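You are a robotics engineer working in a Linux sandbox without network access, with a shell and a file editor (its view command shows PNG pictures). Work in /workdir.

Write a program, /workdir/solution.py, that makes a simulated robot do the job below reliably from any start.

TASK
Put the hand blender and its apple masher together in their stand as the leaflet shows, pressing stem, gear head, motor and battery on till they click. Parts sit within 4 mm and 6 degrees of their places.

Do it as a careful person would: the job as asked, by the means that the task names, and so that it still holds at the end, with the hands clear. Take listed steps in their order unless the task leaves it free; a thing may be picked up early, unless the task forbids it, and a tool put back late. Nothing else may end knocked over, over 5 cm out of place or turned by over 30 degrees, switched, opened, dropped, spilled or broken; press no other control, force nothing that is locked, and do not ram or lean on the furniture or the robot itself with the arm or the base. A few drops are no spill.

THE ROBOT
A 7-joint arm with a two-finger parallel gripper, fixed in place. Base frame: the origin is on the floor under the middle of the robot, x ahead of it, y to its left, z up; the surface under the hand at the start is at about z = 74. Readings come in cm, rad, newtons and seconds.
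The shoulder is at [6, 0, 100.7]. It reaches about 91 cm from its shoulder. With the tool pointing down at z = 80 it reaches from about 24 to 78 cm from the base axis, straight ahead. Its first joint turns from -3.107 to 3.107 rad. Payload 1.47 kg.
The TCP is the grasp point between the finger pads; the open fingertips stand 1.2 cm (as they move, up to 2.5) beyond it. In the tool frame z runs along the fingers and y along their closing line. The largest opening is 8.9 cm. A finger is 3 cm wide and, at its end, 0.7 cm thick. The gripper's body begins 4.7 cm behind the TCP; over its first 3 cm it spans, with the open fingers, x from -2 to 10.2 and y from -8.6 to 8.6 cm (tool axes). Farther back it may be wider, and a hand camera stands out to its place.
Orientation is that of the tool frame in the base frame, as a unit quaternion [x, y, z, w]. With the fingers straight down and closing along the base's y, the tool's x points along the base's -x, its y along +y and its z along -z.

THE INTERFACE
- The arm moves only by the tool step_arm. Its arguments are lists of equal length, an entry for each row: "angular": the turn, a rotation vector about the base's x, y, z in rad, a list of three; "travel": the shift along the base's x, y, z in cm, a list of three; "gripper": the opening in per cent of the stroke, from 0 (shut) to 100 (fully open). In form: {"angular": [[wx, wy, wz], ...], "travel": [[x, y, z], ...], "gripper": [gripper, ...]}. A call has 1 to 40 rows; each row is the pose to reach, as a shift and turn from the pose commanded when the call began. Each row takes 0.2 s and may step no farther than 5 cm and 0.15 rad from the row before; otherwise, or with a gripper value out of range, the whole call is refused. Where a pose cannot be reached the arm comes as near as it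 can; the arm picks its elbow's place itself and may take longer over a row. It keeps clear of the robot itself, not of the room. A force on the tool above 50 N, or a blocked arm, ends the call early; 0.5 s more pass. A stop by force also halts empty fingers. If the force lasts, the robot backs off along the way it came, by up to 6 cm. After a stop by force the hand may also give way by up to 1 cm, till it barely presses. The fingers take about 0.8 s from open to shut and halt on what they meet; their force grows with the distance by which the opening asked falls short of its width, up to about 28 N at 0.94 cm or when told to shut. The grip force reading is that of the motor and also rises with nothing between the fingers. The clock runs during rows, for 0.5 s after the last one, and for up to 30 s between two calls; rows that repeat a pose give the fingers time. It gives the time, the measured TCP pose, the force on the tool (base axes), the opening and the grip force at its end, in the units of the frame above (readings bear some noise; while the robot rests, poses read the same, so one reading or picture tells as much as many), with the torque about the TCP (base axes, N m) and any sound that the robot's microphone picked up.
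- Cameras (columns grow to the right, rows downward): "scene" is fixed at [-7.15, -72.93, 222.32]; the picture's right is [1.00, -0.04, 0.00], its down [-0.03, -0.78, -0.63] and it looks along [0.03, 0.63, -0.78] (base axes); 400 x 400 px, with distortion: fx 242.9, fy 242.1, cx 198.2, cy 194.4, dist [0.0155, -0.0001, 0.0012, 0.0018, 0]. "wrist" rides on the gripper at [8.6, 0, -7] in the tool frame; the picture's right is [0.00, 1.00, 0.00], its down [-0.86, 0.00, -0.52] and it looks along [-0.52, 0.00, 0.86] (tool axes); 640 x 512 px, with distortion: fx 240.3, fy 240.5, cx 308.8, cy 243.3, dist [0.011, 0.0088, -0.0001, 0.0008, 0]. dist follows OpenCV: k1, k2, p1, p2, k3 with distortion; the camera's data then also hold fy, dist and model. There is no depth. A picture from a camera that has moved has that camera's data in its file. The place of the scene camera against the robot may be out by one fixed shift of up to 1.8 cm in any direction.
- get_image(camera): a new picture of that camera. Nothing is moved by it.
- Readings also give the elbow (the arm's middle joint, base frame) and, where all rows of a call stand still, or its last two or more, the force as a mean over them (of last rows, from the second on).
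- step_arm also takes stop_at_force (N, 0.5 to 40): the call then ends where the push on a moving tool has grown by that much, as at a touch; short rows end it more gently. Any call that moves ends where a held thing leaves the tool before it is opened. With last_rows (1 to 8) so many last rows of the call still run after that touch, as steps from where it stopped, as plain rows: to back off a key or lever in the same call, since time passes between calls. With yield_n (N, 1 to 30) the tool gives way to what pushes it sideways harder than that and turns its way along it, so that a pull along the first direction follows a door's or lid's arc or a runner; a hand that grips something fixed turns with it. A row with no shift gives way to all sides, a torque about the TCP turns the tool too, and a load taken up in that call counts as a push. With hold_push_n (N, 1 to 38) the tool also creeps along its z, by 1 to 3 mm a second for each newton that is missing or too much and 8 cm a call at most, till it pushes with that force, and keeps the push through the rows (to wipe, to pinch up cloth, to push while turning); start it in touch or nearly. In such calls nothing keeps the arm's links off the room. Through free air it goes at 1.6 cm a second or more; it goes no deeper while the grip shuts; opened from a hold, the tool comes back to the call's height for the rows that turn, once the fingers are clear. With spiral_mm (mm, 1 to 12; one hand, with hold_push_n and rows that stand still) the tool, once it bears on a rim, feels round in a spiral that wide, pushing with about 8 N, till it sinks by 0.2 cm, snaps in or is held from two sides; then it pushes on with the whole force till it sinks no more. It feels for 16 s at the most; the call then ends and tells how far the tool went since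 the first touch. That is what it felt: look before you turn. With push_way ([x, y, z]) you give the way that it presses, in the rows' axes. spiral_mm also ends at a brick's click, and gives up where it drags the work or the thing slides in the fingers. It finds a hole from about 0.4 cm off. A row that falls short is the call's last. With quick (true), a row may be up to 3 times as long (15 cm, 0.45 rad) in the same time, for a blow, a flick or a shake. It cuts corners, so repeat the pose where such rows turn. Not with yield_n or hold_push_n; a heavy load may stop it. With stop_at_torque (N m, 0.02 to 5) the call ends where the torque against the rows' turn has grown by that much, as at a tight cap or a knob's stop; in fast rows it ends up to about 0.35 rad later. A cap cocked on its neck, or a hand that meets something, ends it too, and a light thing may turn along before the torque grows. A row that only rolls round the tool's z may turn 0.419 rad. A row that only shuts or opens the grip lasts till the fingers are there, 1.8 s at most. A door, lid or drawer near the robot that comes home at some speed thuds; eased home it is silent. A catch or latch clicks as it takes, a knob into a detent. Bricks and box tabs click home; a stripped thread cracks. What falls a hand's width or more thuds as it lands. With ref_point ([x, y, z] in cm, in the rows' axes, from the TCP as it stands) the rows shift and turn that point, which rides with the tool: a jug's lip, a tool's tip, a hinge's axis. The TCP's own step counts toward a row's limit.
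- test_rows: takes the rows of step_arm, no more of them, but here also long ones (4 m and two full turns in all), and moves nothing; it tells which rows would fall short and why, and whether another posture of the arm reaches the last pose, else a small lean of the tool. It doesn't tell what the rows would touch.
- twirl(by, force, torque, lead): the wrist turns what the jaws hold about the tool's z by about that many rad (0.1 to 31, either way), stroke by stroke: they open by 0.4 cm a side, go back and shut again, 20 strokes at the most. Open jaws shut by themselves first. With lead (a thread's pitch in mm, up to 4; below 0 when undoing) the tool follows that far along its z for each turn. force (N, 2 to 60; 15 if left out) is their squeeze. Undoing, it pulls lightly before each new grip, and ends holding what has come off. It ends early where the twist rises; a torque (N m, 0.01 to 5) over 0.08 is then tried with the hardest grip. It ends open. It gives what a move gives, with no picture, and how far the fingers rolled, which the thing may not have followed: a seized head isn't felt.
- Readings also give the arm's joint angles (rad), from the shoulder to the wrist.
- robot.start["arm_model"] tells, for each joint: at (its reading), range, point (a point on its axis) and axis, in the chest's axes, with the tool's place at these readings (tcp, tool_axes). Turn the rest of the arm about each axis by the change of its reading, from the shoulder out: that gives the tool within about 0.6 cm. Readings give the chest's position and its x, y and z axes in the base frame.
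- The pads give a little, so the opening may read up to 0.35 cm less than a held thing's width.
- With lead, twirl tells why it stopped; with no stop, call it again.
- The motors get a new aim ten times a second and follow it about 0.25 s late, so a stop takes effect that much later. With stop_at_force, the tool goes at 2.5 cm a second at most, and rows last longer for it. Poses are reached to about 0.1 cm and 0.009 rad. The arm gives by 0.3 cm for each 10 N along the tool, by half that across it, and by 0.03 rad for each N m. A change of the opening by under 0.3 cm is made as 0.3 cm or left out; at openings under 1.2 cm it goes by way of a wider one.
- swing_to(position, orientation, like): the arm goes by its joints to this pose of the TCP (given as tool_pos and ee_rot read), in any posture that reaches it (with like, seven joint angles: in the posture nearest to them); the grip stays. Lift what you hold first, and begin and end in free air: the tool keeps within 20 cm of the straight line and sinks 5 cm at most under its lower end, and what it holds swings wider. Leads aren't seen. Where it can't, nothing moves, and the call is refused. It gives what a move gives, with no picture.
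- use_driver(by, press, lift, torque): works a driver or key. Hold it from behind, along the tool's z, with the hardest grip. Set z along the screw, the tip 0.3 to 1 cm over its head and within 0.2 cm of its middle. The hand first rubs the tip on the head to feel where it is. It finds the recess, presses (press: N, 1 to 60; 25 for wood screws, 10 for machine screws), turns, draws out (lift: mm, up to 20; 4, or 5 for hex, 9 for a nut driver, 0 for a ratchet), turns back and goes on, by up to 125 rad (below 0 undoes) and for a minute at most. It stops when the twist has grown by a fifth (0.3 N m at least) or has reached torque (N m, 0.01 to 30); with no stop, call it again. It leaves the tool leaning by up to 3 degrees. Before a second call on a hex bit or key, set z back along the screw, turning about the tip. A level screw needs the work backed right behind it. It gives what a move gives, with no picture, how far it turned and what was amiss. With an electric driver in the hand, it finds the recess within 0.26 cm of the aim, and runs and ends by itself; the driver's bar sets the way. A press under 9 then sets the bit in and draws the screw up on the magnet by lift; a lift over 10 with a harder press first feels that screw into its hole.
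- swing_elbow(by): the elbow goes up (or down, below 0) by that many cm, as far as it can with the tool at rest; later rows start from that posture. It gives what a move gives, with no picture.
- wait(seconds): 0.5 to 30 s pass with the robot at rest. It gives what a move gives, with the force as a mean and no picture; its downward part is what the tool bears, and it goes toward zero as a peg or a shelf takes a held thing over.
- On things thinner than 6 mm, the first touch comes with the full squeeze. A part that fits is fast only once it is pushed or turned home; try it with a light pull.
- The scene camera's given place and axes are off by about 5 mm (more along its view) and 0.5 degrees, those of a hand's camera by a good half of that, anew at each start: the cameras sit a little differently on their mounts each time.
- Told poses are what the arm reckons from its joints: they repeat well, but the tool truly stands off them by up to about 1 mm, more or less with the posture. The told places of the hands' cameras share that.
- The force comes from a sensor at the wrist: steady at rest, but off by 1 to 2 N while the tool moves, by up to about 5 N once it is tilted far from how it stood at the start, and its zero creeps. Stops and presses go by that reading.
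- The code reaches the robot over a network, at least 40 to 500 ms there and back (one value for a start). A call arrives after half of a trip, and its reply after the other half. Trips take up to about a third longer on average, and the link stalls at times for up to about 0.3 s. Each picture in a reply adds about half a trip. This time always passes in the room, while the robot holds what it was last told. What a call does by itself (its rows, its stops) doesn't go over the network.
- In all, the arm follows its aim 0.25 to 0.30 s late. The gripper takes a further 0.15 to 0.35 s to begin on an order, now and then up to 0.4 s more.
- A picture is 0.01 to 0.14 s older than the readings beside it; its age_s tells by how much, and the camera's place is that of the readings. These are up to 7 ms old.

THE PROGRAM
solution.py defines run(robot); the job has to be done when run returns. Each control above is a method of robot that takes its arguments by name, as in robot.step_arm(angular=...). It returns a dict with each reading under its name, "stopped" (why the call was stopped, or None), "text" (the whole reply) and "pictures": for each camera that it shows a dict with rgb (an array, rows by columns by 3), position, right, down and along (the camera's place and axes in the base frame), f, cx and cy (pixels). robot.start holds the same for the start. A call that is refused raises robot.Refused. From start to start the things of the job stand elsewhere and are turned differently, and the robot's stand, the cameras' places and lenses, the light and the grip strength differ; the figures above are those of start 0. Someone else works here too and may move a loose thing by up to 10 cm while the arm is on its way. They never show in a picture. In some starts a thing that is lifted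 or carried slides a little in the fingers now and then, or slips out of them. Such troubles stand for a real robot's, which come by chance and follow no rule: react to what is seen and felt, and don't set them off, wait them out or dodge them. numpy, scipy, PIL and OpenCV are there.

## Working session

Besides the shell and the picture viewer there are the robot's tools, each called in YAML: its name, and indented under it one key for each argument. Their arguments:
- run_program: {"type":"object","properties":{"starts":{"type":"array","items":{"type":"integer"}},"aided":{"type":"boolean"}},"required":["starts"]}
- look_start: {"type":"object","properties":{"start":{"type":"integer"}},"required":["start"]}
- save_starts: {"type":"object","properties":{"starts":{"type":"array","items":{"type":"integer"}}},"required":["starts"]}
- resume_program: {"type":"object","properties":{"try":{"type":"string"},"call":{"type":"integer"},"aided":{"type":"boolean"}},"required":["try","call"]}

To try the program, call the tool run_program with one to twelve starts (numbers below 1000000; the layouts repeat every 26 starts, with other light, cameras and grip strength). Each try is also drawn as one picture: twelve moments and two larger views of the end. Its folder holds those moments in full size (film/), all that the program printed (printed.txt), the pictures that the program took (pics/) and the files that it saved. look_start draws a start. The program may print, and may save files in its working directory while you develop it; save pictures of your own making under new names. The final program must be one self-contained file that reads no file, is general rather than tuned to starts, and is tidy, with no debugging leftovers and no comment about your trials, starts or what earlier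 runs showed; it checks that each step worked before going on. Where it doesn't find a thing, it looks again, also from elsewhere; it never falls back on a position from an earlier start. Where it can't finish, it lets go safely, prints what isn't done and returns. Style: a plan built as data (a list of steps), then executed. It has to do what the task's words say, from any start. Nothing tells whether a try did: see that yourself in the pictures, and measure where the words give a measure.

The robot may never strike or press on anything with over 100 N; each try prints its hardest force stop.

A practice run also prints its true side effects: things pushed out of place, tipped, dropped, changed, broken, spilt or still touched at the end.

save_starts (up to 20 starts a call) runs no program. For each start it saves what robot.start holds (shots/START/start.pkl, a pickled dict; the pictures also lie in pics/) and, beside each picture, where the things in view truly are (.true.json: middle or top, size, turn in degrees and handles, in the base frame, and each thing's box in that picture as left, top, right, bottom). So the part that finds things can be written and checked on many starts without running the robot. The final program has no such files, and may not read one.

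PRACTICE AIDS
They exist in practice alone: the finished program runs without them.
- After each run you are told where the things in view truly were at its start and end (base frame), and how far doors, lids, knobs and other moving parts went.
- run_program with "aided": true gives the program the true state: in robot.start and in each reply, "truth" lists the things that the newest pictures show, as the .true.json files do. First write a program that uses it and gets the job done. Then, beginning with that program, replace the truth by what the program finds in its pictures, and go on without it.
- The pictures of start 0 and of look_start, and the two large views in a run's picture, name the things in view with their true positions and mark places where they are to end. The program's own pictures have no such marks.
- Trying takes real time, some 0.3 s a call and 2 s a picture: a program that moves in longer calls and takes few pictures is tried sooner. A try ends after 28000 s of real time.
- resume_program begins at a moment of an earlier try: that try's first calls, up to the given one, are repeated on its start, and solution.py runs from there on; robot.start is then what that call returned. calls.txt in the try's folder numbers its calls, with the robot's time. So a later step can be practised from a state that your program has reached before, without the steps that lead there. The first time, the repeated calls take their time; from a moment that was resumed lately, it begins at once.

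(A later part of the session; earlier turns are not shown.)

```bash
cd /workdir && ls -la . src dev runs && cat src/a_shapes.py
```

```text
.:
total 40
drwxr-xr-x  8 agent agent 4096 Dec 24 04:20 .
drwxr-xr-x 22 root  root  4096 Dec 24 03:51 ..
drwxr-xr-x  2 agent agent 4096 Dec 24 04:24 dev
drwxr-xr-x  2 agent agent 4096 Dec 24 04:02 pics
drwxr-xr-x 18 agent agent 4096 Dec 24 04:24 runs
drwxr-xr-x 28 agent agent 4096 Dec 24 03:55 shots
-rw-r--r--  1 agent agent 3508 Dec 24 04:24 solution.py
drwxr-xr-x  2 agent agent 4096 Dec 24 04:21 src
drwxr-xr-x  3 agent agent 4096 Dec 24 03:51 start0

dev:
total 88
drwxr-xr-x 2 agent agent  4096 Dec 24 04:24 .
drwxr-xr-x 8 agent agent  4096 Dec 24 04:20 ..
-rw-r--r-- 1 agent agent  2791 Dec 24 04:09 base.py
-rw-r--r-- 1 agent agent   219 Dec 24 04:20 build.py
-rw-r--r-- 1 agent agent  6670 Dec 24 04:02 calib.py
-rw-r--r-- 1 agent agent  1570 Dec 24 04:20 data.py
-rw-r--r-- 1 agent agent   733 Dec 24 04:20 e1.py
-rw-r--r-- 1 agent agent  1186 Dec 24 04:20 e2.py
-rw-r--r-- 1 agent agent   676 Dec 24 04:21 e3.py
-rw-r--r-- 1 agent agent 20663 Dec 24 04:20 fit008.pkl
-rw-r--r-- 1 agent agent  4669 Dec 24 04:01 geo.py
-rw-r--r-- 1 agent agent   311 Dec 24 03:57 mont.py
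-rw-r--r-- 1 agent agent  1596 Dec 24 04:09 t1.py
-rw-r--r-- 1 agent agent   886 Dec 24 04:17 t2.py
-rw-r--r-- 1 agent agent   717 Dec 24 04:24 t3.py

runs:
total 72
drwxr-xr-x 18 agent agent 4096 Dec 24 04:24 .
drwxr-xr-x  8 agent agent 4096 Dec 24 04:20 ..
drwxr-xr-x  3 agent agent 4096 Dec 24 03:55 003_start1
drwxr-xr-x  4 agent agent 4096 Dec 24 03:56 004_start17
drwxr-xr-x  4 agent agent 4096 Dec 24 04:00 005_start1
drwxr-xr-x  4 agent agent 4096 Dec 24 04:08 006_start1
drwxr-xr-x  4 agent agent 4096 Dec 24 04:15 007_start1
drwxr-xr-x  4 agent agent 4096 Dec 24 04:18 008_start26
drwxr-xr-x  4 agent agent 4096 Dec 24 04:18 008_start28
drwxr-xr-x  4 agent agent 4096 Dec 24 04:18 008_start29
drwxr-xr-x  4 agent agent 4096 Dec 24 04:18 008_start30
drwxr-xr-x  4 agent agent 4096 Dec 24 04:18 008_start33
drwxr-xr-x  4 agent agent 4096 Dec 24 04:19 008_start34
drwxr-xr-x  4 agent agent 4096 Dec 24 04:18 008_start36
drwxr-xr-x  4 agent agent 4096 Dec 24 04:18 008_start44
drwxr-xr-x  4 agent agent 4096 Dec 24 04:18 008_start48
drwxr-xr-x  4 agent agent 4096 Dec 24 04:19 008_start49
drwxr-xr-x  4 agent agent 4096 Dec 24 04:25 009_start3

src:
total 40
drwxr-xr-x 2 agent agent  4096 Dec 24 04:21 .
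drwxr-xr-x 8 agent agent  4096 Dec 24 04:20 ..
-rw-r--r-- 1 agent agent 10171 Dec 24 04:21 a_shapes.py
-rw-r--r-- 1 agent agent  9224 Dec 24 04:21 b_vision.py
-rw-r--r-- 1 agent agent  6224 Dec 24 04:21 c_search.py
"""Assembles the hand blender and its apple masher in their stand, as the leaflet shows.

Things are found by matching their shapes to pictures of the wrist camera. PLAN lists the
leaflet's steps; each is a pick, a guarded insertion and a check by touch, sound and sight.
Lengths are in cm, angles in rad, forces in N.
"""
from dataclasses import dataclass, field, replace
from functools import cached_property, lru_cache
from itertools import product

import cv2
import numpy as np
from scipy.spatial.transform import Rotation

TABLE = 74.0
UP = np.array([0.0, 0.0, 1.0])
DEG = np.pi / 180


def turn(vector):
    return Rotation.from_rotvec(vector).as_matrix()


def turn_of(matrix):
    return Rotation.from_matrix(matrix).as_rotvec()


def about_z(angle):
    return turn(np.multiply.outer(angle, UP))


def about_y(angle):
    return turn(np.multiply.outer(angle, [0.0, 1.0, 0.0]))


def unit(v):
    return v / np.maximum(np.linalg.norm(v, axis=-1, keepdims=True), 1e-9)


def wrap(angle, period=2 * np.pi):
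    return (angle + period / 2) % period - period / 2


def azimuth(v):
    return np.arctan2(v[..., 1], v[..., 0])


def spread(a, b, step):
    """Evenly spaced values from a to b, no farther apart than step."""
    return np.linspace(a, b, int(np.ceil(np.linalg.norm(np.subtract(b, a)) / step - 1e-9)) + 1)


def circle(count):
    a = np.linspace(0, 2 * np.pi, count, endpoint=False)
    return np.c_[np.cos(a), np.sin(a), 0 * a]


# ---------------------------------------------------------------- shapes

class Lathe:
    """A solid of revolution.

    outline: (radius, height, colour up to the next point), from the bottom up.
    rings: (radius, height) of the circles that show as edges.
    bore: (radius, floor height) of a hollow that is open at the top.
    """

    def __init__(self, outline, rings, bore=None, x=0.0):
        self.outline, self.rings, self.bore = outline, rings, bore
        self.at = np.array([x, 0.0, 0.0])
        self.r = np.array([p[0] for p in outline], float)
        self.z = np.array([p[1] for p in outline]) + 1e-6 * np.arange(len(outline))

    def edges(self, eye):
        """Points and tangents of the rings and of the contour that is seen from eye."""
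        eye = eye - self.at
        points, tangents = [], []
        for r, z in self.rings:
            ring = circle(int(20 + 9 * r))
            points.append(r * ring + z * UP)
            tangents.append(np.cross(UP, ring))
        for r0, z0, r1, z1 in zip(self.r, self.z, self.r[1:], self.z[1:]):
            cosine = (r0 + (r1 - r0) / (z1 - z0) * (eye[2] - z0)) / (np.hypot(*eye[:2]) + 1e-9)
            if abs(cosine) < 0.97 and z1 - z0 > 0.15:
                for a in azimuth(eye) + np.array([-1, 1]) * np.arccos(cosine):
                    out = np.array([np.cos(a), np.sin(a), 0])
                    line = spread(r0 * out + z0 * UP, r1 * out + z1 * UP, 0.35)
                    points.append((line[1:] + line[:-1]) / 2)
                    tangents.append(unit(np.diff(line, axis=0)))
        return np.vstack(points) + self.at, np.vstack(tangents)

    def surface(self):
        """Points all over the surface, and their colours."""
        points, colours = [], []
        last = self.outline[-1]
        lid = [(*self.bore, last[2]), (0, self.bore[1])] if self.bore else [(0, last[1])]
        for a, b in zip(self.outline + lid, self.outline[1:] + lid):
            line = spread(a[:2], b[:2], 0.5)
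            for r, z in (line[1:] + line[:-1]) / 2:
                ring = circle(int(4 + 12 * r))
                points.append(r * ring + z * UP + self.at)
                colours += [a[2]] * len(ring)
        return np.vstack(points), np.array(colours)

    def hides(self, points, eye):
        p = points - self.at
        ray = unit(eye - points) + 1e-7
        flat = (ray[:, :2] ** 2).sum(1)
        nearest, half = -(p * ray)[:, :2].sum(1) / flat, self.r.max() / np.sqrt(flat)
        ends = (self.z[[0, -1], None] - p[:, 2]) / ray[:, 2]
        first = np.maximum(np.maximum(nearest - half, ends.min(0)), 0.1)
        last = np.minimum(nearest + half, ends.max(0))
        hidden = last > first
        t = first[hidden, None] + (last - first)[hidden, None] * np.linspace(0, 1, 30) ** 1.5
        q = p[hidden, None] + t[..., None] * ray[hidden, None]
        hidden[hidden] = (np.hypot(q[..., 0], q[..., 1]) < np.interp(q[..., 2], self.z, self.r) - 0.02).any(1)
        if self.bore:
            r, floor = self.bore
            mouth = p + ray * ends[1][:, None]
            hidden &= ~((np.hypot(p[:, 0], p[:, 1]) < self.r[-1] - 0.02) & (p[:, 2] > floor - 0.02)
                        & (np.hypot(mouth[:, 0], mouth[:, 1]) < r + 0.02) & (ray[:, 2] > 0))
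        return hidden


class Box:
    """A box between two corners, turned by rot about its thing's origin."""

    def __init__(self, low, high, colour="any", rot=np.eye(3)):
        self.low, self.high = np.minimum(low, high), np.maximum(low, high)
        self.colour, self.rot = colour, rot
        self.corners = np.array(list(product(*zip(self.low, self.high)))) @ rot.T
        self.lines = [spread(self.corners[i], self.corners[i | bit], 0.7)
                      for bit in (1, 2, 4) for i in range(8) if not i & bit]

    def edges(self, eye):
        lines = [line for line in self.lines if len(line) > 2]
        return (np.vstack([(line[1:] + line[:-1]) / 2 for line in lines]),
                np.vstack([unit(np.diff(line, axis=0)) for line in lines]))

    def surface(self, step=0.5):
        grid = np.stack(np.meshgrid(*map(spread, self.low, self.high, [step] * 3)), -1).reshape(-1, 3)
        grid = grid[((grid == self.low) | (grid == self.high)).any(1)]
        return grid @ self.rot.T, np.array([self.colour] * len(grid))

    def hides(self, points, eye):
        p, ray = points @ self.rot, (eye - points) @ self.rot + 1e-9
        a, b = (self.low + 0.02 - p) / ray, (self.high - 0.02 - p) / ray
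        return np.maximum(np.minimum(a, b).max(1), 0) < np.minimum(np.maximum(a, b).min(1), 1)


BIG_RING, SMALL_RING, PLATE = -5.2, 5.8, 1.4
SHAPES = {
    "stand": [
        Box((-10.9, -5.4, 0), (10.9, 5.4, PLATE), "slate"),
        Lathe([(4.65, PLATE, "slate"), (4.65, 2.6, "slate")], [(4.65, 2.6), (4.15, 2.55)], (4.15, PLATE), BIG_RING),
        Lathe([(3.65, PLATE, "slate"), (3.65, 3.8, "slate")], [(3.65, 3.8), (3.15, 3.75)], (3.15, PLATE), SMALL_RING)],
    "holder": [Box((-5, -2.5, 0), (5, 2.5, 3.2), "wood")],
    "leaflet": [Box((0, -21, -0.3), (32.4, 21, 0), "paper", about_y(-55 * DEG))],
    "cage": [Lathe([(4, 0, "cream"), (4, 3.6, "cream")], [(4, 0), (4, 3.6), (3.75, 3.6), (0.28, 2)], (3.75, 0.4))],
    "paddle": [Lathe([(0.9, 0, "green"), (0.9, 3.4, "green")], [(0.9, 3.4), (0.5, 3.4)])]
    + [Box((0.8, -0.14, 0), (3.35, 0.14, 1.35), "green", about_z(k * 120 * DEG)) for k in range(3)],
    "stem": [Lathe([(3.65, 0, "cream"), (3.7, 0.6, "cream"), (4, 0.6, "cream"), (4, 0.95, "cream"),
                    (1.66, 2.33, "cream"), (1.3, 3.3, "cream"), (1.9, 8.85, "cream"), (1.9, 9.8, "cream"),
                    (1.4, 9.8, "cream"), (1.4, 11.3, "cream")],
                   [(4, 0.95), (1.9, 9.8), (1.4, 11.3), (0.42, 11.3)])],
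    "rod": [Lathe([(0.33, 0, "any"), (0.33, 7.18, "black"), (0.68, 7.18, "black"), (0.68, 8.5, "black")],
                  [(0.33, 0), (0.68, 7.18), (0.68, 8.5)])],
    "gear head": [Lathe([(2.17, 0, "green"), (2.17, 4.5, "green"), (2.03, 4.68, "green"), (0.65, 4.68, "black"),
                         (0.65, 5.2, "black")], [(2.17, 0), (2.03, 4.68), (0.65, 5.2)])],
    "foot": [Lathe([(3, 0, "any"), (3, 1.2, "any"), (2.7, 2.4, "steel"), (1.9, 3.3, "steel"), (1.05, 4.2, "any"),
                    (1.18, 6.85, "any"), (2.09, 11.45, "any"), (2.09, 12.65, "steel"), (1.4, 12.65, "steel"),
                    (1.4, 14.1, "steel")], [(3, 1), (2.09, 12.65), (1.4, 14.1), (0.42, 14.1)])],
    "motor": [Lathe([(2.35, 0, "black"), (2.38, 0.97, "any"), (2.41, 6.72, "black"), (2.41, 10.1, "any"),
                     (2.38, 10.4, "steel"), (2.23, 10.62, "steel"), (1.56, 10.62, "black"), (1.56, 12, "black")],
                    [(2.35, 0), (2.38, 0.97), (2.41, 6.72), (2.41, 10.1), (1.56, 10.62), (1.56, 12)])],
    "battery": [Lathe([(2.36, 0, "black"), (2.38, 1.93, "any"), (2.38, 2.37, "black"), (2.38, 4.1, "black"),
                       (2.22, 4.45, "black"), (1.7, 4.7, "black")],
                      [(2.36, 0), (2.38, 1.93), (2.38, 2.37), (2.22, 4.45)])],
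}


@lru_cache(None)
def surface_of(kind):
    return tuple(map(np.concatenate, zip(*(solid.surface() for solid in SHAPES[kind]))))


@dataclass(eq=False)
class Thing:
    """A shape at a pose; pos is the middle of its underside."""
    kind: str
    pos: np.ndarray
    rot: np.ndarray = field(default_factory=lambda: np.eye(3))

    def world(self, points):
        return np.asarray(points) @ self.rot.T + self.pos

    def local(self, points):
        return (points - self.pos) @ self.rot

    @property
    def tilt(self):
        return np.arccos(np.clip(self.rot[2, 2], -1, 1))

    def cloud(self):
        return self.world(surface_of(self.kind)[0])

    def hides(self, points, eye):
        points, eye = self.local(points), self.local(eye)
        return np.any([solid.hides(points, eye) for solid in SHAPES[self.kind]], 0)

    def edges(self, eye):
        """Points and tangents of the edges that the thing turns toward eye."""
        points, tangents = map(np.vstack, zip(*(solid.edges(self.local(eye)) for solid in SHAPES[self.kind])))
        points = self.world(points)
        seen = ~self.hides(points, eye)
        return points[seen], tangents[seen] @ self.rot.T


STROKE = 8.9


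def fingertip(gap):
    """How far the fingertips stand beyond the TCP; their linkage swings them forward as they shut."""
    return np.sqrt(5.5 ** 2 - (3.55 - (STROKE - gap) / 2) ** 2) - 3.0


def finger_boxes(gap):
    tip, y = fingertip(gap), gap / 2
    sections = [(1.5, 0.9, tip - 1.5, tip), (1.5, 1.5, tip - 4, tip - 1.5), (1.9, 4.1, -7.7, tip - 4)]
    return [Box((-half, side * y, back), (half, side * (y + thick), front))
            for side in (-1, 1) for half, thick, back, front in sections]
```

```bash
cd /workdir && cat src/b_vision.py src/c_search.py
```

```text
# ---------------------------------------------------------------- pictures

# Ranges of lightness, greenness and warmth, as log ratios to those of the bare table.
COLOURS = {
    "table": ((-1.2, 0.7), (-0.025, 0.03), (-0.06, 0.12)),
    "black": ((-9, -0.5), (-0.18, -0.02), (-0.16, 0.1)),
    "cream": ((-0.7, 0.9), (-0.12, -0.05), (0.0, 0.16)),
    "steel": ((-0.5, 2), (-0.15, -0.06), (-0.16, 0.02)),
    "green": ((-9, 0.6), (0.1, 0.8), (-0.02, 0.42)),
    "wood": ((-1.1, 0.6), (-0.1, 0.03), (0.33, 0.8)),
    "slate": ((-1.2, 0.1), (-0.15, -0.06), (-0.28, -0.1)),
    "paper": ((-0.2, 0.9), (-0.15, -0.07), (-0.08, 0.08)),
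}
COLOUR_BLUR = (0.15, 0.02, 0.04)
DIRECTIONS = 8


class Mount:
    """What the pictures have shown of the wrist camera itself."""

    def __init__(self):
        self.error = np.zeros(6)  # its shift and turn from its told place, in its own axes
        self.table_hue = None  # greenness and warmth of the bare table


class View:
    """One picture of the wrist camera."""

    def __init__(self, picture, gap, mount):
        self.mount = mount
        self.told_eye = np.array(picture["position"], float)
        self.told_axes = Rotation.from_matrix(np.c_[picture["right"], picture["down"], picture["along"]]).as_matrix()
        self.focal = np.array([picture["f"], picture.get("fy", picture["f"])])
        self.centre = np.array([picture["cx"], picture["cy"]]) - 0.5
        self.dist = picture.get("dist", np.zeros(5))
        self.rgb = cv2.GaussianBlur(np.asarray(picture["rgb"], np.float32), (0, 0), 0.7)
        self.clear = self.past_hand(gap)
        self.exposure = float(self.rgb[self.clear].mean()) / 100

    @property
    def eye(self):
        return self.told_eye + self.told_axes @ self.mount.error[:3]

    @property
    def axes(self):
        return self.told_axes @ turn(self.mount.error[3:])

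    def lens(self, c):
        """The pixels of points that are given in the camera's axes."""
        k1, k2, p1, p2, k3 = self.dist
        depth = np.maximum(c[..., 2], 0.3)
        x, y = np.clip(c[..., 0] / depth, -2.5, 2.5), np.clip(c[..., 1] / depth, -2.5, 2.5)
        r = x * x + y * y
        gain = 1 + r * (k1 + r * (k2 + r * k3)) + 2 * (p1 * y + p2 * x)
        return np.stack([x * gain + p2 * r, y * gain + p1 * r], -1) * self.focal + self.centre

    def project(self, points):
        return self.lens((points - self.eye) @ self.axes)

    def past_hand(self, gap):
        """A mask of the pixels that the robot's own hand leaves free."""
        mask = np.zeros(self.rgb.shape[:2], np.uint8)
        mask[1:int(0.81 * len(mask)), 1:-1] = 1
        axes = CAMERA_AXES @ turn(self.mount.error[3:])
        eye = CAMERA + CAMERA_AXES @ self.mount.error[:3]
        for box in finger_boxes(gap):
            outline = self.lens((np.vstack(box.lines) - eye) @ axes)
            cv2.fillConvexPoly(mask, cv2.convexHull(outline.astype(np.int32)), 0)
        return cv2.erode(mask, np.ones((9, 9), np.uint8)) > 0

    def index(self, pixels):
        """Rows and columns of pixels; those outside the picture land on its masked border."""
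        ij = np.clip(pixels + 0.5, 0, np.array(self.clear.shape[::-1]) - 1).astype(int)
        return ij[..., 1], ij[..., 0]

    @cached_property
    def tones(self):
        r, g, b = np.log(cv2.GaussianBlur(self.rgb, (0, 0), 0.8) + 8).transpose(2, 0, 1)
        return np.dstack([(r + g + b) / 3, g - (r + b) / 2, r - b])

    @cached_property
    def likeness(self):
        """For each pixel and each of COLOURS, how well they agree, from 0 to 1."""
        tones = self.tones - np.float32([0, *self.mount.table_hue])
        table = self.clear & (np.abs(tones[..., 1:]) < 0.03).all(2)
        tones[..., 0] -= np.median(tones[table if table.sum() > 2000 else self.clear, 0])
        maps = []
        for ranges in COLOURS.values():
            low, high = np.float32(ranges).T
            maps.append(np.exp(-(((tones - np.clip(tones, low, high)) / np.float32(COLOUR_BLUR)) ** 2).sum(2)))
        return np.dstack(maps).astype(np.float16)

    @cached_property
    def edginess(self):
        """For each pixel and each direction, whether an edge runs that way nearby, from 0 to 1."""
        gx, gy = (cv2.Sobel(self.rgb, -1, *order) / (4 * self.exposure) for order in ((1, 0), (0, 1)))
        tensor = ((gx + 1j * gy) ** 2).sum(2)
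        strength, angle = np.clip((np.sqrt(np.abs(tensor)) - 4) / 10, 0, 1), np.angle(-tensor)
        maps = [strength * np.maximum(np.cos(angle - 2 * np.pi * k / DIRECTIONS), 0) ** 2 for k in range(DIRECTIONS)]
        maps = [cv2.GaussianBlur(cv2.dilate(np.float32(m), np.ones((3, 3))), (0, 0), 1.5) for m in maps]
        return np.dstack(maps).astype(np.float16)

    def sample(self, pixels):
        return cv2.remap(self.rgb, pixels.astype(np.float32), None, cv2.INTER_CUBIC, borderMode=cv2.BORDER_REPLICATE)

    def nearest_edges(self, pixels, normals, reach):
        """Offset and strength of the likeliest edge within reach along each normal."""
        steps = np.arange(-reach - 1, reach + 1.01, 0.5)
        line = pixels[:, None] + steps[:, None] * normals[:, None]
        along = normals[:, None, ::-1] * [1, -1]
        profile = np.mean([self.sample(line + k * along) for k in (-1.5, 0, 1.5)], 0)
        slope = np.linalg.norm(profile[:, 2:] - profile[:, :-2], axis=2) / self.exposure
        before, here, after, steps = slope[:, :-2], slope[:, 1:-1], slope[:, 2:], steps[2:-2]
        merit = (here > before) * (here >= after) * here * np.exp(-(steps / reach) ** 2)
        best = np.arange(len(pixels)), merit.argmax(1)
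        bend = np.minimum((before - 2 * here + after)[best], -1e-6)
        offset = steps[best[1]] + np.clip((before - after)[best] / bend, -1, 1) / 4
        return offset, np.where(merit[best] > 0, here[best], 0)

    def match(self, thing, others, reach):
        """The thing's edge points in sight: places, pixel gradients, offsets to real edges and trust in those."""
        eye = self.eye
        points, tangents = thing.edges(eye)
        seen = self.clear[self.index(self.project(points))]
        for other in others:
            if other is not thing and seen.any():
                seen[seen] = ~other.hides(points[seen], eye)
        points, tangents = points[seen], tangents[seen]
        if len(points) < 8:
            return None
        pixels = self.project(points)
        jacobian = (self.project(points[:, None] + 0.01 * np.eye(3)) - pixels[:, None]) / 0.01
        normals = unit(np.einsum("nk,nkj->nj", tangents, jacobian)[:, ::-1] * [1, -1])
        offset, strength = self.nearest_edges(pixels, normals, reach)
        return points, np.einsum("nkj,nj->nk", jacobian, normals), offset, np.clip((strength - 3) / 8, 0, 1)


CAMERA = np.array([8.6, 0.0, -7.0])
CAMERA_AXES = np.array([[0, 1, 0], [-0.856, 0, -0.517], [-0.517, 0, 0.856]]).T

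ON_TABLE = (1, 1, 0.01, 1e-4, 1e-4, 0.2)
ANYHOW = (1, 1, 1, 0.3, 0.3, 0.3)
MOUNT_DOUBT = (0.3, 0.3, 0.3, 0.006, 0.006, 0.006)
ARM_DOUBT = (0.02, 0.02, 0.02, 4e-4, 4e-4, 4e-4)


def fit(things, views, others=(), doubt=ON_TABLE, reaches=(6, 4, 3, 3, 2, 2), calibrate=False):
    """Moves the things (and with calibrate the camera's mount) till their edges lie on those in the views.

    doubt is how far each may shift along and turn about the base's axes.
    """
    mount = views[0].mount
    prior = 1 / np.r_[np.tile(doubt, len(things)), np.tile(ARM_DOUBT, len(views)),
                      MOUNT_DOUBT if calibrate else np.full(6, 1e-7)] ** 2
    blocks = np.arange(len(prior)).reshape(-1, 6)
    moved = np.zeros(len(prior))
    for reach in reaches:
        terms = []
        for (i, thing), (j, view) in product(enumerate(things), enumerate(views, len(things))):
            found = view.match(thing, [*things, *others], reach)
            if found:
                points, gradient, offset, trust = found
                camera = -np.c_[gradient @ view.axes, np.cross(points - view.eye, gradient) @ view.axes]
                rows = np.c_[gradient, np.cross(points - thing.pos, gradient), camera, camera]
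                terms.append((blocks[[i, j, -1]].ravel(), rows, offset - camera @ moved[blocks[j]], trust))
        step = np.zeros(len(prior))
        for scale in (reach, reach / 1.5, reach / 2, reach / 2):
            normal, pull = np.diag(prior), -prior * moved
            for index, rows, offset, trust in terms:
                weight = 0.4 * trust / (1 + ((offset - rows @ step[index]) / scale) ** 2) ** 2
                normal[np.ix_(index, index)] += rows.T * weight @ rows
                pull[index] += rows.T * weight @ offset
            step = np.linalg.solve(normal, pull)
        moved += step
        mount.error = mount.error + step[-6:]
        for thing, change in zip(things, step[blocks]):
            thing.pos, thing.rot = thing.pos + change[:3], turn(change[3:]) @ thing.rot


def agreement(thing, views, others=()):
    """The share of the thing's edges in sight that the views bear out."""
    found = [m for m in (view.match(thing, others, 3) for view in views) if m]
    hits = sum((trust * np.exp(-(offset / 1.5) ** 4)).sum() for _, _, offset, trust in found)
    return hits / (10 + sum(len(m[0]) for m in found))


# ---------------------------------------------------------------- search

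def middle_of(kind):
    cloud = surface_of(kind)[0]
    return np.r_[cloud[:, :2].mean(0), (cloud[:, 2].min() + cloud[:, 2].max()) / 2]


def thin(items, count):
    return items[np.linspace(0, len(items) - 1, count).astype(int)]


@lru_cache(None)
def template(kind, way):
    """What a shape shows from one way: points within it and their colours, points around it, and edges."""
    thing, way = Thing(kind, np.zeros(3)), unit(np.array(way, float))
    eye = middle_of(kind) + 35 * way
    points, colours = (thin(a, 1201) for a in surface_of(kind))
    seen = (colours != "any") & ~thing.hides(points, eye)
    if seen.any():
        points, colours = points[seen], colours[seen]
    cells = np.round((points - np.outer(points @ way, way)) / 0.5)
    chosen = thin(np.unique(cells, axis=0, return_index=True)[1], 24)
    edges, tangents = thing.edges(eye)
    aside = 0.8 * unit(np.cross(tangents, way))
    around = np.vstack([edges + aside, edges - aside])
    around = around[~thing.hides(2 * around - eye, eye)]
    codes = np.array([list(COLOURS).index(c) if c in COLOURS else 0 for c in colours[chosen]])
    return points[chosen], codes, thin(around, 16), thin(edges, 48), thin(edges + 0.05 * tangents, 48)


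def resemblance(kind, pos, rot, views, shape=True):
    """How much the views look as if such a thing stood at each of the poses; without shape, by colour alone."""
    total, weight = np.zeros(len(pos)), np.full(len(pos), 0.1 * len(views))
    for view in views:
        ways = np.round(3 * unit(np.einsum("ni,nij->nj", view.eye - pos, rot) - middle_of(kind))).astype(int)
        _, first, which = np.unique(ways @ [1, 8, 64], return_index=True, return_inverse=True)
        inner, codes, around, edges, ahead = map(np.array, zip(*(template(kind, tuple(w)) for w in ways[first])))
        axes, origin = rot.transpose(0, 2, 1) @ view.axes, ((pos - view.eye) @ view.axes)[:, None]

        def pixels(points):
            return view.lens(points[which] @ axes + origin)

        def mean(maps, where, layer):
            row, column = view.index(where)
            seen = view.clear[row, column]
            return (maps[row, column, layer] * seen).sum(1, float) / (seen.sum(1) + 1), seen.mean(1)

        score, seen = mean(view.likeness, pixels(inner), codes[which])
        if shape:
            where = pixels(edges)
            direction = np.round(azimuth(pixels(ahead) - where) / np.pi * DIRECTIONS).astype(int) % DIRECTIONS
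            score *= mean(view.edginess, where, direction)[0] * (0.3 + 0.7 * mean(view.likeness, pixels(around), 0)[0])
        total += score * seen ** 2
        weight += seen ** 2
    return total / weight


def quality(thing, views, others=()):
    """How sure the views make it that the thing is at its pose, from 0 to 1."""
    colour = resemblance(thing.kind, thing.pos[None], thing.rot[None], views, shape=False)[0]
    return agreement(thing, views, others) * np.sqrt(colour)


def grid(low, high, step):
    x, y = np.meshgrid(spread(low[0], high[0], step), spread(low[1], high[1], step), indexing="ij")
    return np.stack([x, y, np.full_like(x, TABLE)], -1)


def resting_poses(kind, low, high, tilts=(0,)):
    """A lattice of the poses in which the thing may rest with its middle over a patch of the table."""
    cloud, middle = surface_of(kind)[0], middle_of(kind)
    spots = grid(low, high, np.clip(np.ptp(cloud[:, 1]) / 5, 0.6, 3)).reshape(-1, 3)
    pos, rots = [], []
    for tilt in tilts:
        for yaw in YAWS.get(kind, [0]) if tilt in (0, 180) else range(0, 360, 15):
            rot = about_z(yaw * DEG) @ about_y(-tilt * DEG)
            pos.append(spots - np.r_[(rot @ middle)[:2], (cloud @ rot[2]).min() if tilt else 0])
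            rots.append(np.tile(rot, (len(spots), 1, 1)))
    return np.vstack(pos), np.vstack(rots)


YAWS = {"stand": range(0, 360, 15), "holder": range(0, 180, 15), "paddle": range(0, 120, 15),
        "leaflet": range(-20, 21, 10)}


def search(kind, pos, rot, views, others=(), doubt=ON_TABLE, count=4):
    """The best distinct matches that grow out of the given poses, as (quality, thing), best first."""
    middle, size = middle_of(kind), np.ptp(surface_of(kind)[0], axis=0).max()
    likely = np.argsort(-resemblance(kind, pos, rot, views, shape=False))[:4000]
    pos, rot = pos[likely], rot[likely]

    def distinct(scores, number):
        marks = pos + rot @ (middle + size / 4 * (np.array([1, 0, 0]) if kind == "stand" else UP))
        chosen, left = [], np.argsort(-scores)
        while len(left) and len(chosen) < number:
            chosen.append(left[0])
            left = left[np.linalg.norm(marks[left] - marks[left[0]], axis=1) > size / 5]
        return pos[chosen], rot[chosen]

    pos, rot = distinct(resemblance(kind, pos, rot, views), 4 * count)
    random, seeds, tries = np.random.default_rng(0), np.arange(len(pos)), 30
    for radius in np.geomspace(max(0.5, size / 20), 0.12, 6):
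        change = random.normal(size=(len(pos), tries, 6)) * np.minimum(doubt, radius * np.repeat([1, 2 / size], 3))
        change[:, 0] = 0
        change = change.reshape(-1, 6)
        centres = np.repeat(pos + rot @ middle, tries, 0) + change[:, :3]
        rot = turn(change[:, 3:]) @ np.repeat(rot, tries, 0)
        pos = centres - rot @ middle
        scores = resemblance(kind, pos, rot, views)
        best = seeds * tries + scores.reshape(-1, tries).argmax(1)
        pos, rot, scores = pos[best], rot[best], scores[best]
    found = []
    for pose in zip(*distinct(scores, count)):
        thing = Thing(kind, *pose)
        fit([thing], views, others, doubt, reaches=(5, 4, 3, 2))
        found.append((quality(thing, views, others), thing))
    return sorted(found, key=lambda pair: -pair[0])


def table_hue(views, low, high):
    """Greenness and warmth of the table: it fills the greener half of what the views show of a patch."""
    tones = []
    for view in views:
        where = view.index(view.project(grid(low, high, 1)))
        tones.append(view.tones[where][view.clear[where]])
    tones = np.vstack(tones)
    return np.median(tones[tones[:, 1] > np.percentile(tones[:, 1], 80) - 0.03, 1:], 0)
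```

```bash
cd /workdir && cut -c1-900 runs/009_start3/printed.txt | head -30; cat dev/base.py dev/t3.py dev/build.py dev/data.py
```

```text
{'stopped': None, 'text': 'would fall short: row 3 (row 3: the arm is stretched; short by 34.9 cm and 1.344 rad; no clear posture reaches the last pose from here)', 'would fall short': 'row 3 (row 3: the arm is stretched; short by 34.9 cm and 1.344 rad; no clear posture reaches the last pose from here)', 'truth': [{'name': 'blender stand', 'centre': [62.9, -8.1, 75.9], 'size': [22.0, 11.0, 3.8], 'yaw': 58.0, 'tilt': 0, 'foot_top_z': [74.0, 77.8]}, {'name': 'mashing cage', 'centre': [59.2, -30.3, 75.8], 'size': [8.0, 8.0, 3.6], 'yaw': -11.0, 'tilt': 0, 'foot_top_z': [74.0, 77.6]}, {'name': 'mashing paddle', 'centre': [44.8, 0.9, 75.7], 'size': [5.2, 6.0, 3.4], 'yaw': 37.0, 'tilt': 0, 'foot_top_z': [74.0, 77.4]}, {'name': 'drive rod', 'centre': [44.6, -15.8, 78.7], 'size': [1.4, 1.4, 8.5], 'yaw': 106.0, 'tilt': 0, 'foot_top_z': [74.5, 83.0]}, {'name': 'blending foot', 'centre': [72.6, 15.3
{'stopped': None, 'text': 'every row is in reach', 'every row is in reach': '', 'truth': [{'name': 'blender stand', 'centre': [62.9, -8.1, 75.9], 'size': [22.0, 11.0, 3.8], 'yaw': 58.0, 'tilt': 0, 'foot_top_z': [74.0, 77.8]}, {'name': 'mashing cage', 'centre': [59.2, -30.3, 75.8], 'size': [8.0, 8.0, 3.6], 'yaw': -11.0, 'tilt': 0, 'foot_top_z': [74.0, 77.6]}, {'name': 'mashing paddle', 'centre': [44.8, 0.9, 75.7], 'size': [5.2, 6.0, 3.4], 'yaw': 37.0, 'tilt': 0, 'foot_top_z': [74.0, 77.4]}, {'name': 'drive rod', 'centre': [44.6, -15.8, 78.7], 'size': [1.4, 1.4, 8.5], 'yaw': 106.0, 'tilt': 0, 'foot_top_z': [74.5, 83.0]}, {'name': 'blending foot', 'centre': [72.6, 15.3, 81.0], 'size': [6.0, 5.8, 14.1], 'yaw': 34.0, 'tilt': 0, 'foot_top_z': [74.0, 88.1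]}, {'name': 'drive rod', 'centre': [46.3, -21.5, 78.7], 'size': [1.4, 1.4, 8.5], 'yaw': 106.0, 'tilt': 0, 'foot_top_z': [74.5, 83.0]}, {'name
{'stopped': None, 'text': 'every row is in reach', 'every row is in reach': '', 'truth': [{'name': 'blender stand', 'centre': [62.9, -8.1, 75.9], 'size': [22.0, 11.0, 3.8], 'yaw': 58.0, 'tilt': 0, 'foot_top_z': [74.0, 77.8]}, {'name': 'mashing cage', 'centre': [59.2, -30.3, 75.8], 'size': [8.0, 8.0, 3.6], 'yaw': -11.0, 'tilt': 0, 'foot_top_z': [74.0, 77.6]}, {'name': 'mashing paddle', 'centre': [44.8, 0.9, 75.7], 'size': [5.2, 6.0, 3.4], 'yaw': 37.0, 'tilt': 0, 'foot_top_z': [74.0, 77.4]}, {'name': 'drive rod', 'centre': [44.6, -15.8, 78.7], 'size': [1.4, 1.4, 8.5], 'yaw': 106.0, 'tilt': 0, 'foot_top_z': [74.5, 83.0]}, {'name': 'blending foot', 'centre': [72.6, 15.3, 81.0], 'size': [6.0, 5.8, 14.1], 'yaw': 34.0, 'tilt': 0, 'foot_top_z': [74.0, 88.1]}, {'name': 'drive rod', 'centre': [46.3, -21.5, 78.7], 'size': [1.4, 1.4, 8.5], 'yaw': 106.0, 'tilt': 0, 'foot_top_z': [74.5, 83.0]}, {'name
(50, 0, 100) 0 80 7.9 [0.068, 0.037, -0.08, 2.978, -0.023, -1.272, 0.003] [12.3, -0.0, 129.8]
(50, 0, 100) 80 80 10.9 [-0.539, 0.709, 0.01, 1.735, -1.953, -1.653, 0.651] [25.8, -11.81, 119.48]
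(50, 0, 100) 0 0 15.0 [0.218, 0.424, -0.323, 1.407, -3.005, -1.333, 3.032] [22.61, 2.01, 125.37]
  ! 16.6 [49.96, -0.0, 99.95] 8.88  {'out of reach, approached as far as the arm can': 'row 5 (row 5: joint 5, 6 at its end (1 is at the shoulder); short by 0.1 cm and 0.052 rad)'}
(50, 0, 100) 120 -75 16.6 [0.234, 0.698, -0.358, 1.075, -3.054, -1.648, 2.615] [28.39, 3.5, 120.0]
Traceback (most recent call last):
  File "solution.py", line 50, in run
    a.move(p,y,pt); print(p,y,pt,a.last['clock'],a.last['joint angles'],a.last['elbow'])
    ~~~~~~^^^^^^^^
  File "solution.py", line 31, in move
    s.last=s.r.step_arm(angular=[Rot.from_matrix(ori(s.yaw+f*(yaw-s.yaw),s.pitch+f*(pitch-s.pitch))@R0.T).as_rotvec().tolist() for f in fr],travel=[(d*f).tolist() for f in fr],gripper=[float(g)]*len(fr),**kw)
           ~~~~~~~~~~~~^^^^^^^^^^^^^^^^^^^^^^^^^^^^^^^^^^^^^^^^^^^^^^^^^^^^^^^^^^^^^^^^^^^^^^^^^^^^^^^^^^^^^^^^^^^^^^^^^^^^^^^^^^^^^^^^^^^^^^^^^^^^^^^^^^^^^^^^^^^^^^^^^^^^^^^^^^^^^^^^^^^^^^^^^^^^^^^^^^^^^^^^^
Refused: row 1 steps farther than a row can; nothing moved
import numpy as np, cv2, json, pickle
from scipy.spatial.transform import Rotation as Rot
np.set_printoptions(precision=3, suppress=True, linewidth=160)
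def Rz(a): return Rot.from_rotvec([0,0,a]).as_matrix()
def Ry(a): return Rot.from_rotvec([0,a,0]).as_matrix()
def ori(yaw=0., pitch=0.):
    "yaw: heading of tool x (camera side); pitch: fingers lean toward that heading"
    return Rz(np.radians(yaw)) @ Ry(-np.radians(pitch)) @ np.diag([1.,-1.,-1.])
SKIP=('clock','tool_pos','force','torque','finger_gap','finger_force','joint angles','stopped','text','pictures','truth','ee_rot','elbow','chest position','chest axes','arm_model',"joints allow a turn about the tool's z of")
class Arm:
    def __init__(s, robot):
        s.r=robot; s.last=robot.start
        s.p=np.array(s.last['tool_pos'],float); R=Rot.from_quat(s.last['ee_rot']).as_matrix()
        s.yaw=np.degrees(np.arctan2(R[1,0],R[0,0])); s.pitch=np.degrees(np.arcsin(R[2,0]))
        s.g=100. if s.last['finger_force']<3 else 0.
    def show(s,tag=''):
        l=s.last
        print(tag,'t',l['clock'],'p',l['tool_pos'],'F',l['force'],'T',l['torque'],'gap',l['finger_gap'],l['finger_force'],l.get('mean force',''))
    def swing(s,p,yaw,pitch):
        b=np.arctan2(p[1],p[0]-6)
        s.last=s.r.swing_to(position=list(p),orientation=Rot.from_matrix(ori(yaw,pitch)).as_quat().tolist(),like=[b,0,0,1.8,0,1.2,b-np.radians(yaw)])
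        s.p=np.array(p,float); s.yaw=yaw; s.pitch=pitch
    def move(s,p=None,yaw=None,pitch=None,g=None,step=4.,astep=7,hold=0,**kw):
        moved=p is not None; p=s.p if p is None else np.array(p,float); g=s.g if g is None else g
        yaw=s.yaw if yaw is None else yaw; pitch=s.pitch if pitch is None else pitch
        d=p-np.array(s.last['tool_pos']) if moved else np.zeros(3)
        n=int(max(1,np.ceil(np.linalg.norm(d)/step),np.ceil(np.hypot(yaw-s.yaw,pitch-s.pitch)/astep)))
        n=min(n,40-hold)
        fr=[(i+1)/n for i in range(n)]+[1]*hold
        R0=Rot.from_quat(s.last['ee_rot']).as_matrix() if moved else ori(s.yaw,s.pitch)
        s.last=s.r.step_arm(angular=[Rot.from_matrix(ori(s.yaw+f*(yaw-s.yaw),s.pitch+f*(pitch-s.pitch))@R0.T).as_rotvec().tolist() for f in fr],travel=[(d*f).tolist() for f in fr],gripper=[float(g)]*len(fr),**kw)
        s.p,s.yaw,s.pitch,s.g=p,yaw,pitch,g
        if s.last['stopped'] or 'hold_push_n' in kw or 'out of reach' in s.last['text']:
            s.p=np.array(s.last['tool_pos'],float)
        ex={k:v for k,v in s.last.items() if k not in SKIP and k!='mean force' and not k.startswith('stopped in')}
        if ex or s.last['stopped']: print('  !',s.last['clock'],s.last['tool_pos'],s.last['finger_gap'],(s.last['stopped'] or '')[:90],ex)
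        return s.last
    def pic(s):
        s.img=s.r.get_image(camera='wrist'); return s.img
def run(robot):
    a=Arm(robot)
    a.move([a.p[0],a.p[1],108])
    a.swing([46,0,106],0,0)
    def t(**k):
        r=robot.test_rows(**k); print({k:v for k,v in r.items() if k!='pictures'})
    t(angular=[[0,0,0],[0,0,2.5],[0,0,0]],travel=[[-5,0,0],[-5,0,0],[60,0,0]],gripper=[100]*3)
    t(angular=[[0,0,0]],travel=[[-5,0,0]],gripper=[100])
    t(angular=[[0,0,2],[0,0,3.6]],travel=[[0,0,0]]*2,gripper=[100]*2)
    for p,y,pt in [((50,0,100),0,80),((50,0,100),80,80),((50,0,100),0,0),((50,0,100),120,-75),((45,0,100),-120,-50),((45,0,100),-60,55),((45,0,100),0,0)]:
        a.move(p,y,pt); print(p,y,pt,a.last['clock'],a.last['joint angles'],a.last['elbow'])
    r=robot.swing_elbow(by=30); print(r['text'][:600])
import glob,sys
s=''.join(open(f).read() for f in sorted(glob.glob('/workdir/src/*.py')))
open('/workdir/dev/sol.py','w').write(s)
for f in sys.argv[1:]: s+='\n'+open(f).read()
open('/workdir/solution.py','w').write(s)
import sys,glob,json,time,pickle
exec(''.join(open(f).read() for f in sorted(glob.glob('/workdir/src/*.py'))))
from PIL import Image
np.set_printoptions(precision=3,suppress=True,linewidth=180)
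NM={'blender stand':'stand','mashing cage':'cage','mashing paddle':'paddle','drive rod':'rod','blending foot':'foot','masher stem':'stem','gear head':'gear head','motor unit':'motor','battery pack':'battery','rod holder':'holder','leaflet':'leaflet'}
def load(f,mount,gap=8.88):
    j=json.load(open(f[:-4]+'.json')); j['rgb']=np.array(Image.open(f).convert('RGB')); v=View(j,gap,mount); v.f=f; v.raw=j['rgb']; return v
def tr_things(T):
    out=[]
    for t in T:
        if t['name'] not in NM: continue
        k=NM[t['name']]; R=about_z(t['yaw']*DEG); p=np.array([*t['centre'][:2],t['foot_top_z'][0]])
        if k=='paddle': p=p-R@[.79,0,0]
        if k=='leaflet': R=about_z((t['yaw']+90)*DEG); p=p-R@[9.65,0,-.2]
        if any(o.kind==k and np.linalg.norm(o.pos-p)<1 for o in out): continue
        out.append(Thing(k,p,R))
    return out
def dataset(d):
    m=Mount(); V=[load(f,m) for f in sorted(glob.glob(d+'/pics/*wrist.png'))[1:]]
    return V,tr_things(json.load(open(d+'/truth.json')))
def draw(v,things,k=1,gain=1.3,mask=True):
    im=np.clip(v.raw*gain,0,255).astype('uint8')
    if mask: im[~v.clear,2]=120
    im=cv2.resize(im,None,fx=k,fy=k,interpolation=cv2.INTER_CUBIC)
    for t in things:
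        for p in (v.project(t.edges(v.eye)[0])+.5)*k:
            if 0<=p[0]<im.shape[1] and 0<=p[1]<im.shape[0]: im[int(p[1]),int(p[0])]=(255,0,0)
    return im
```

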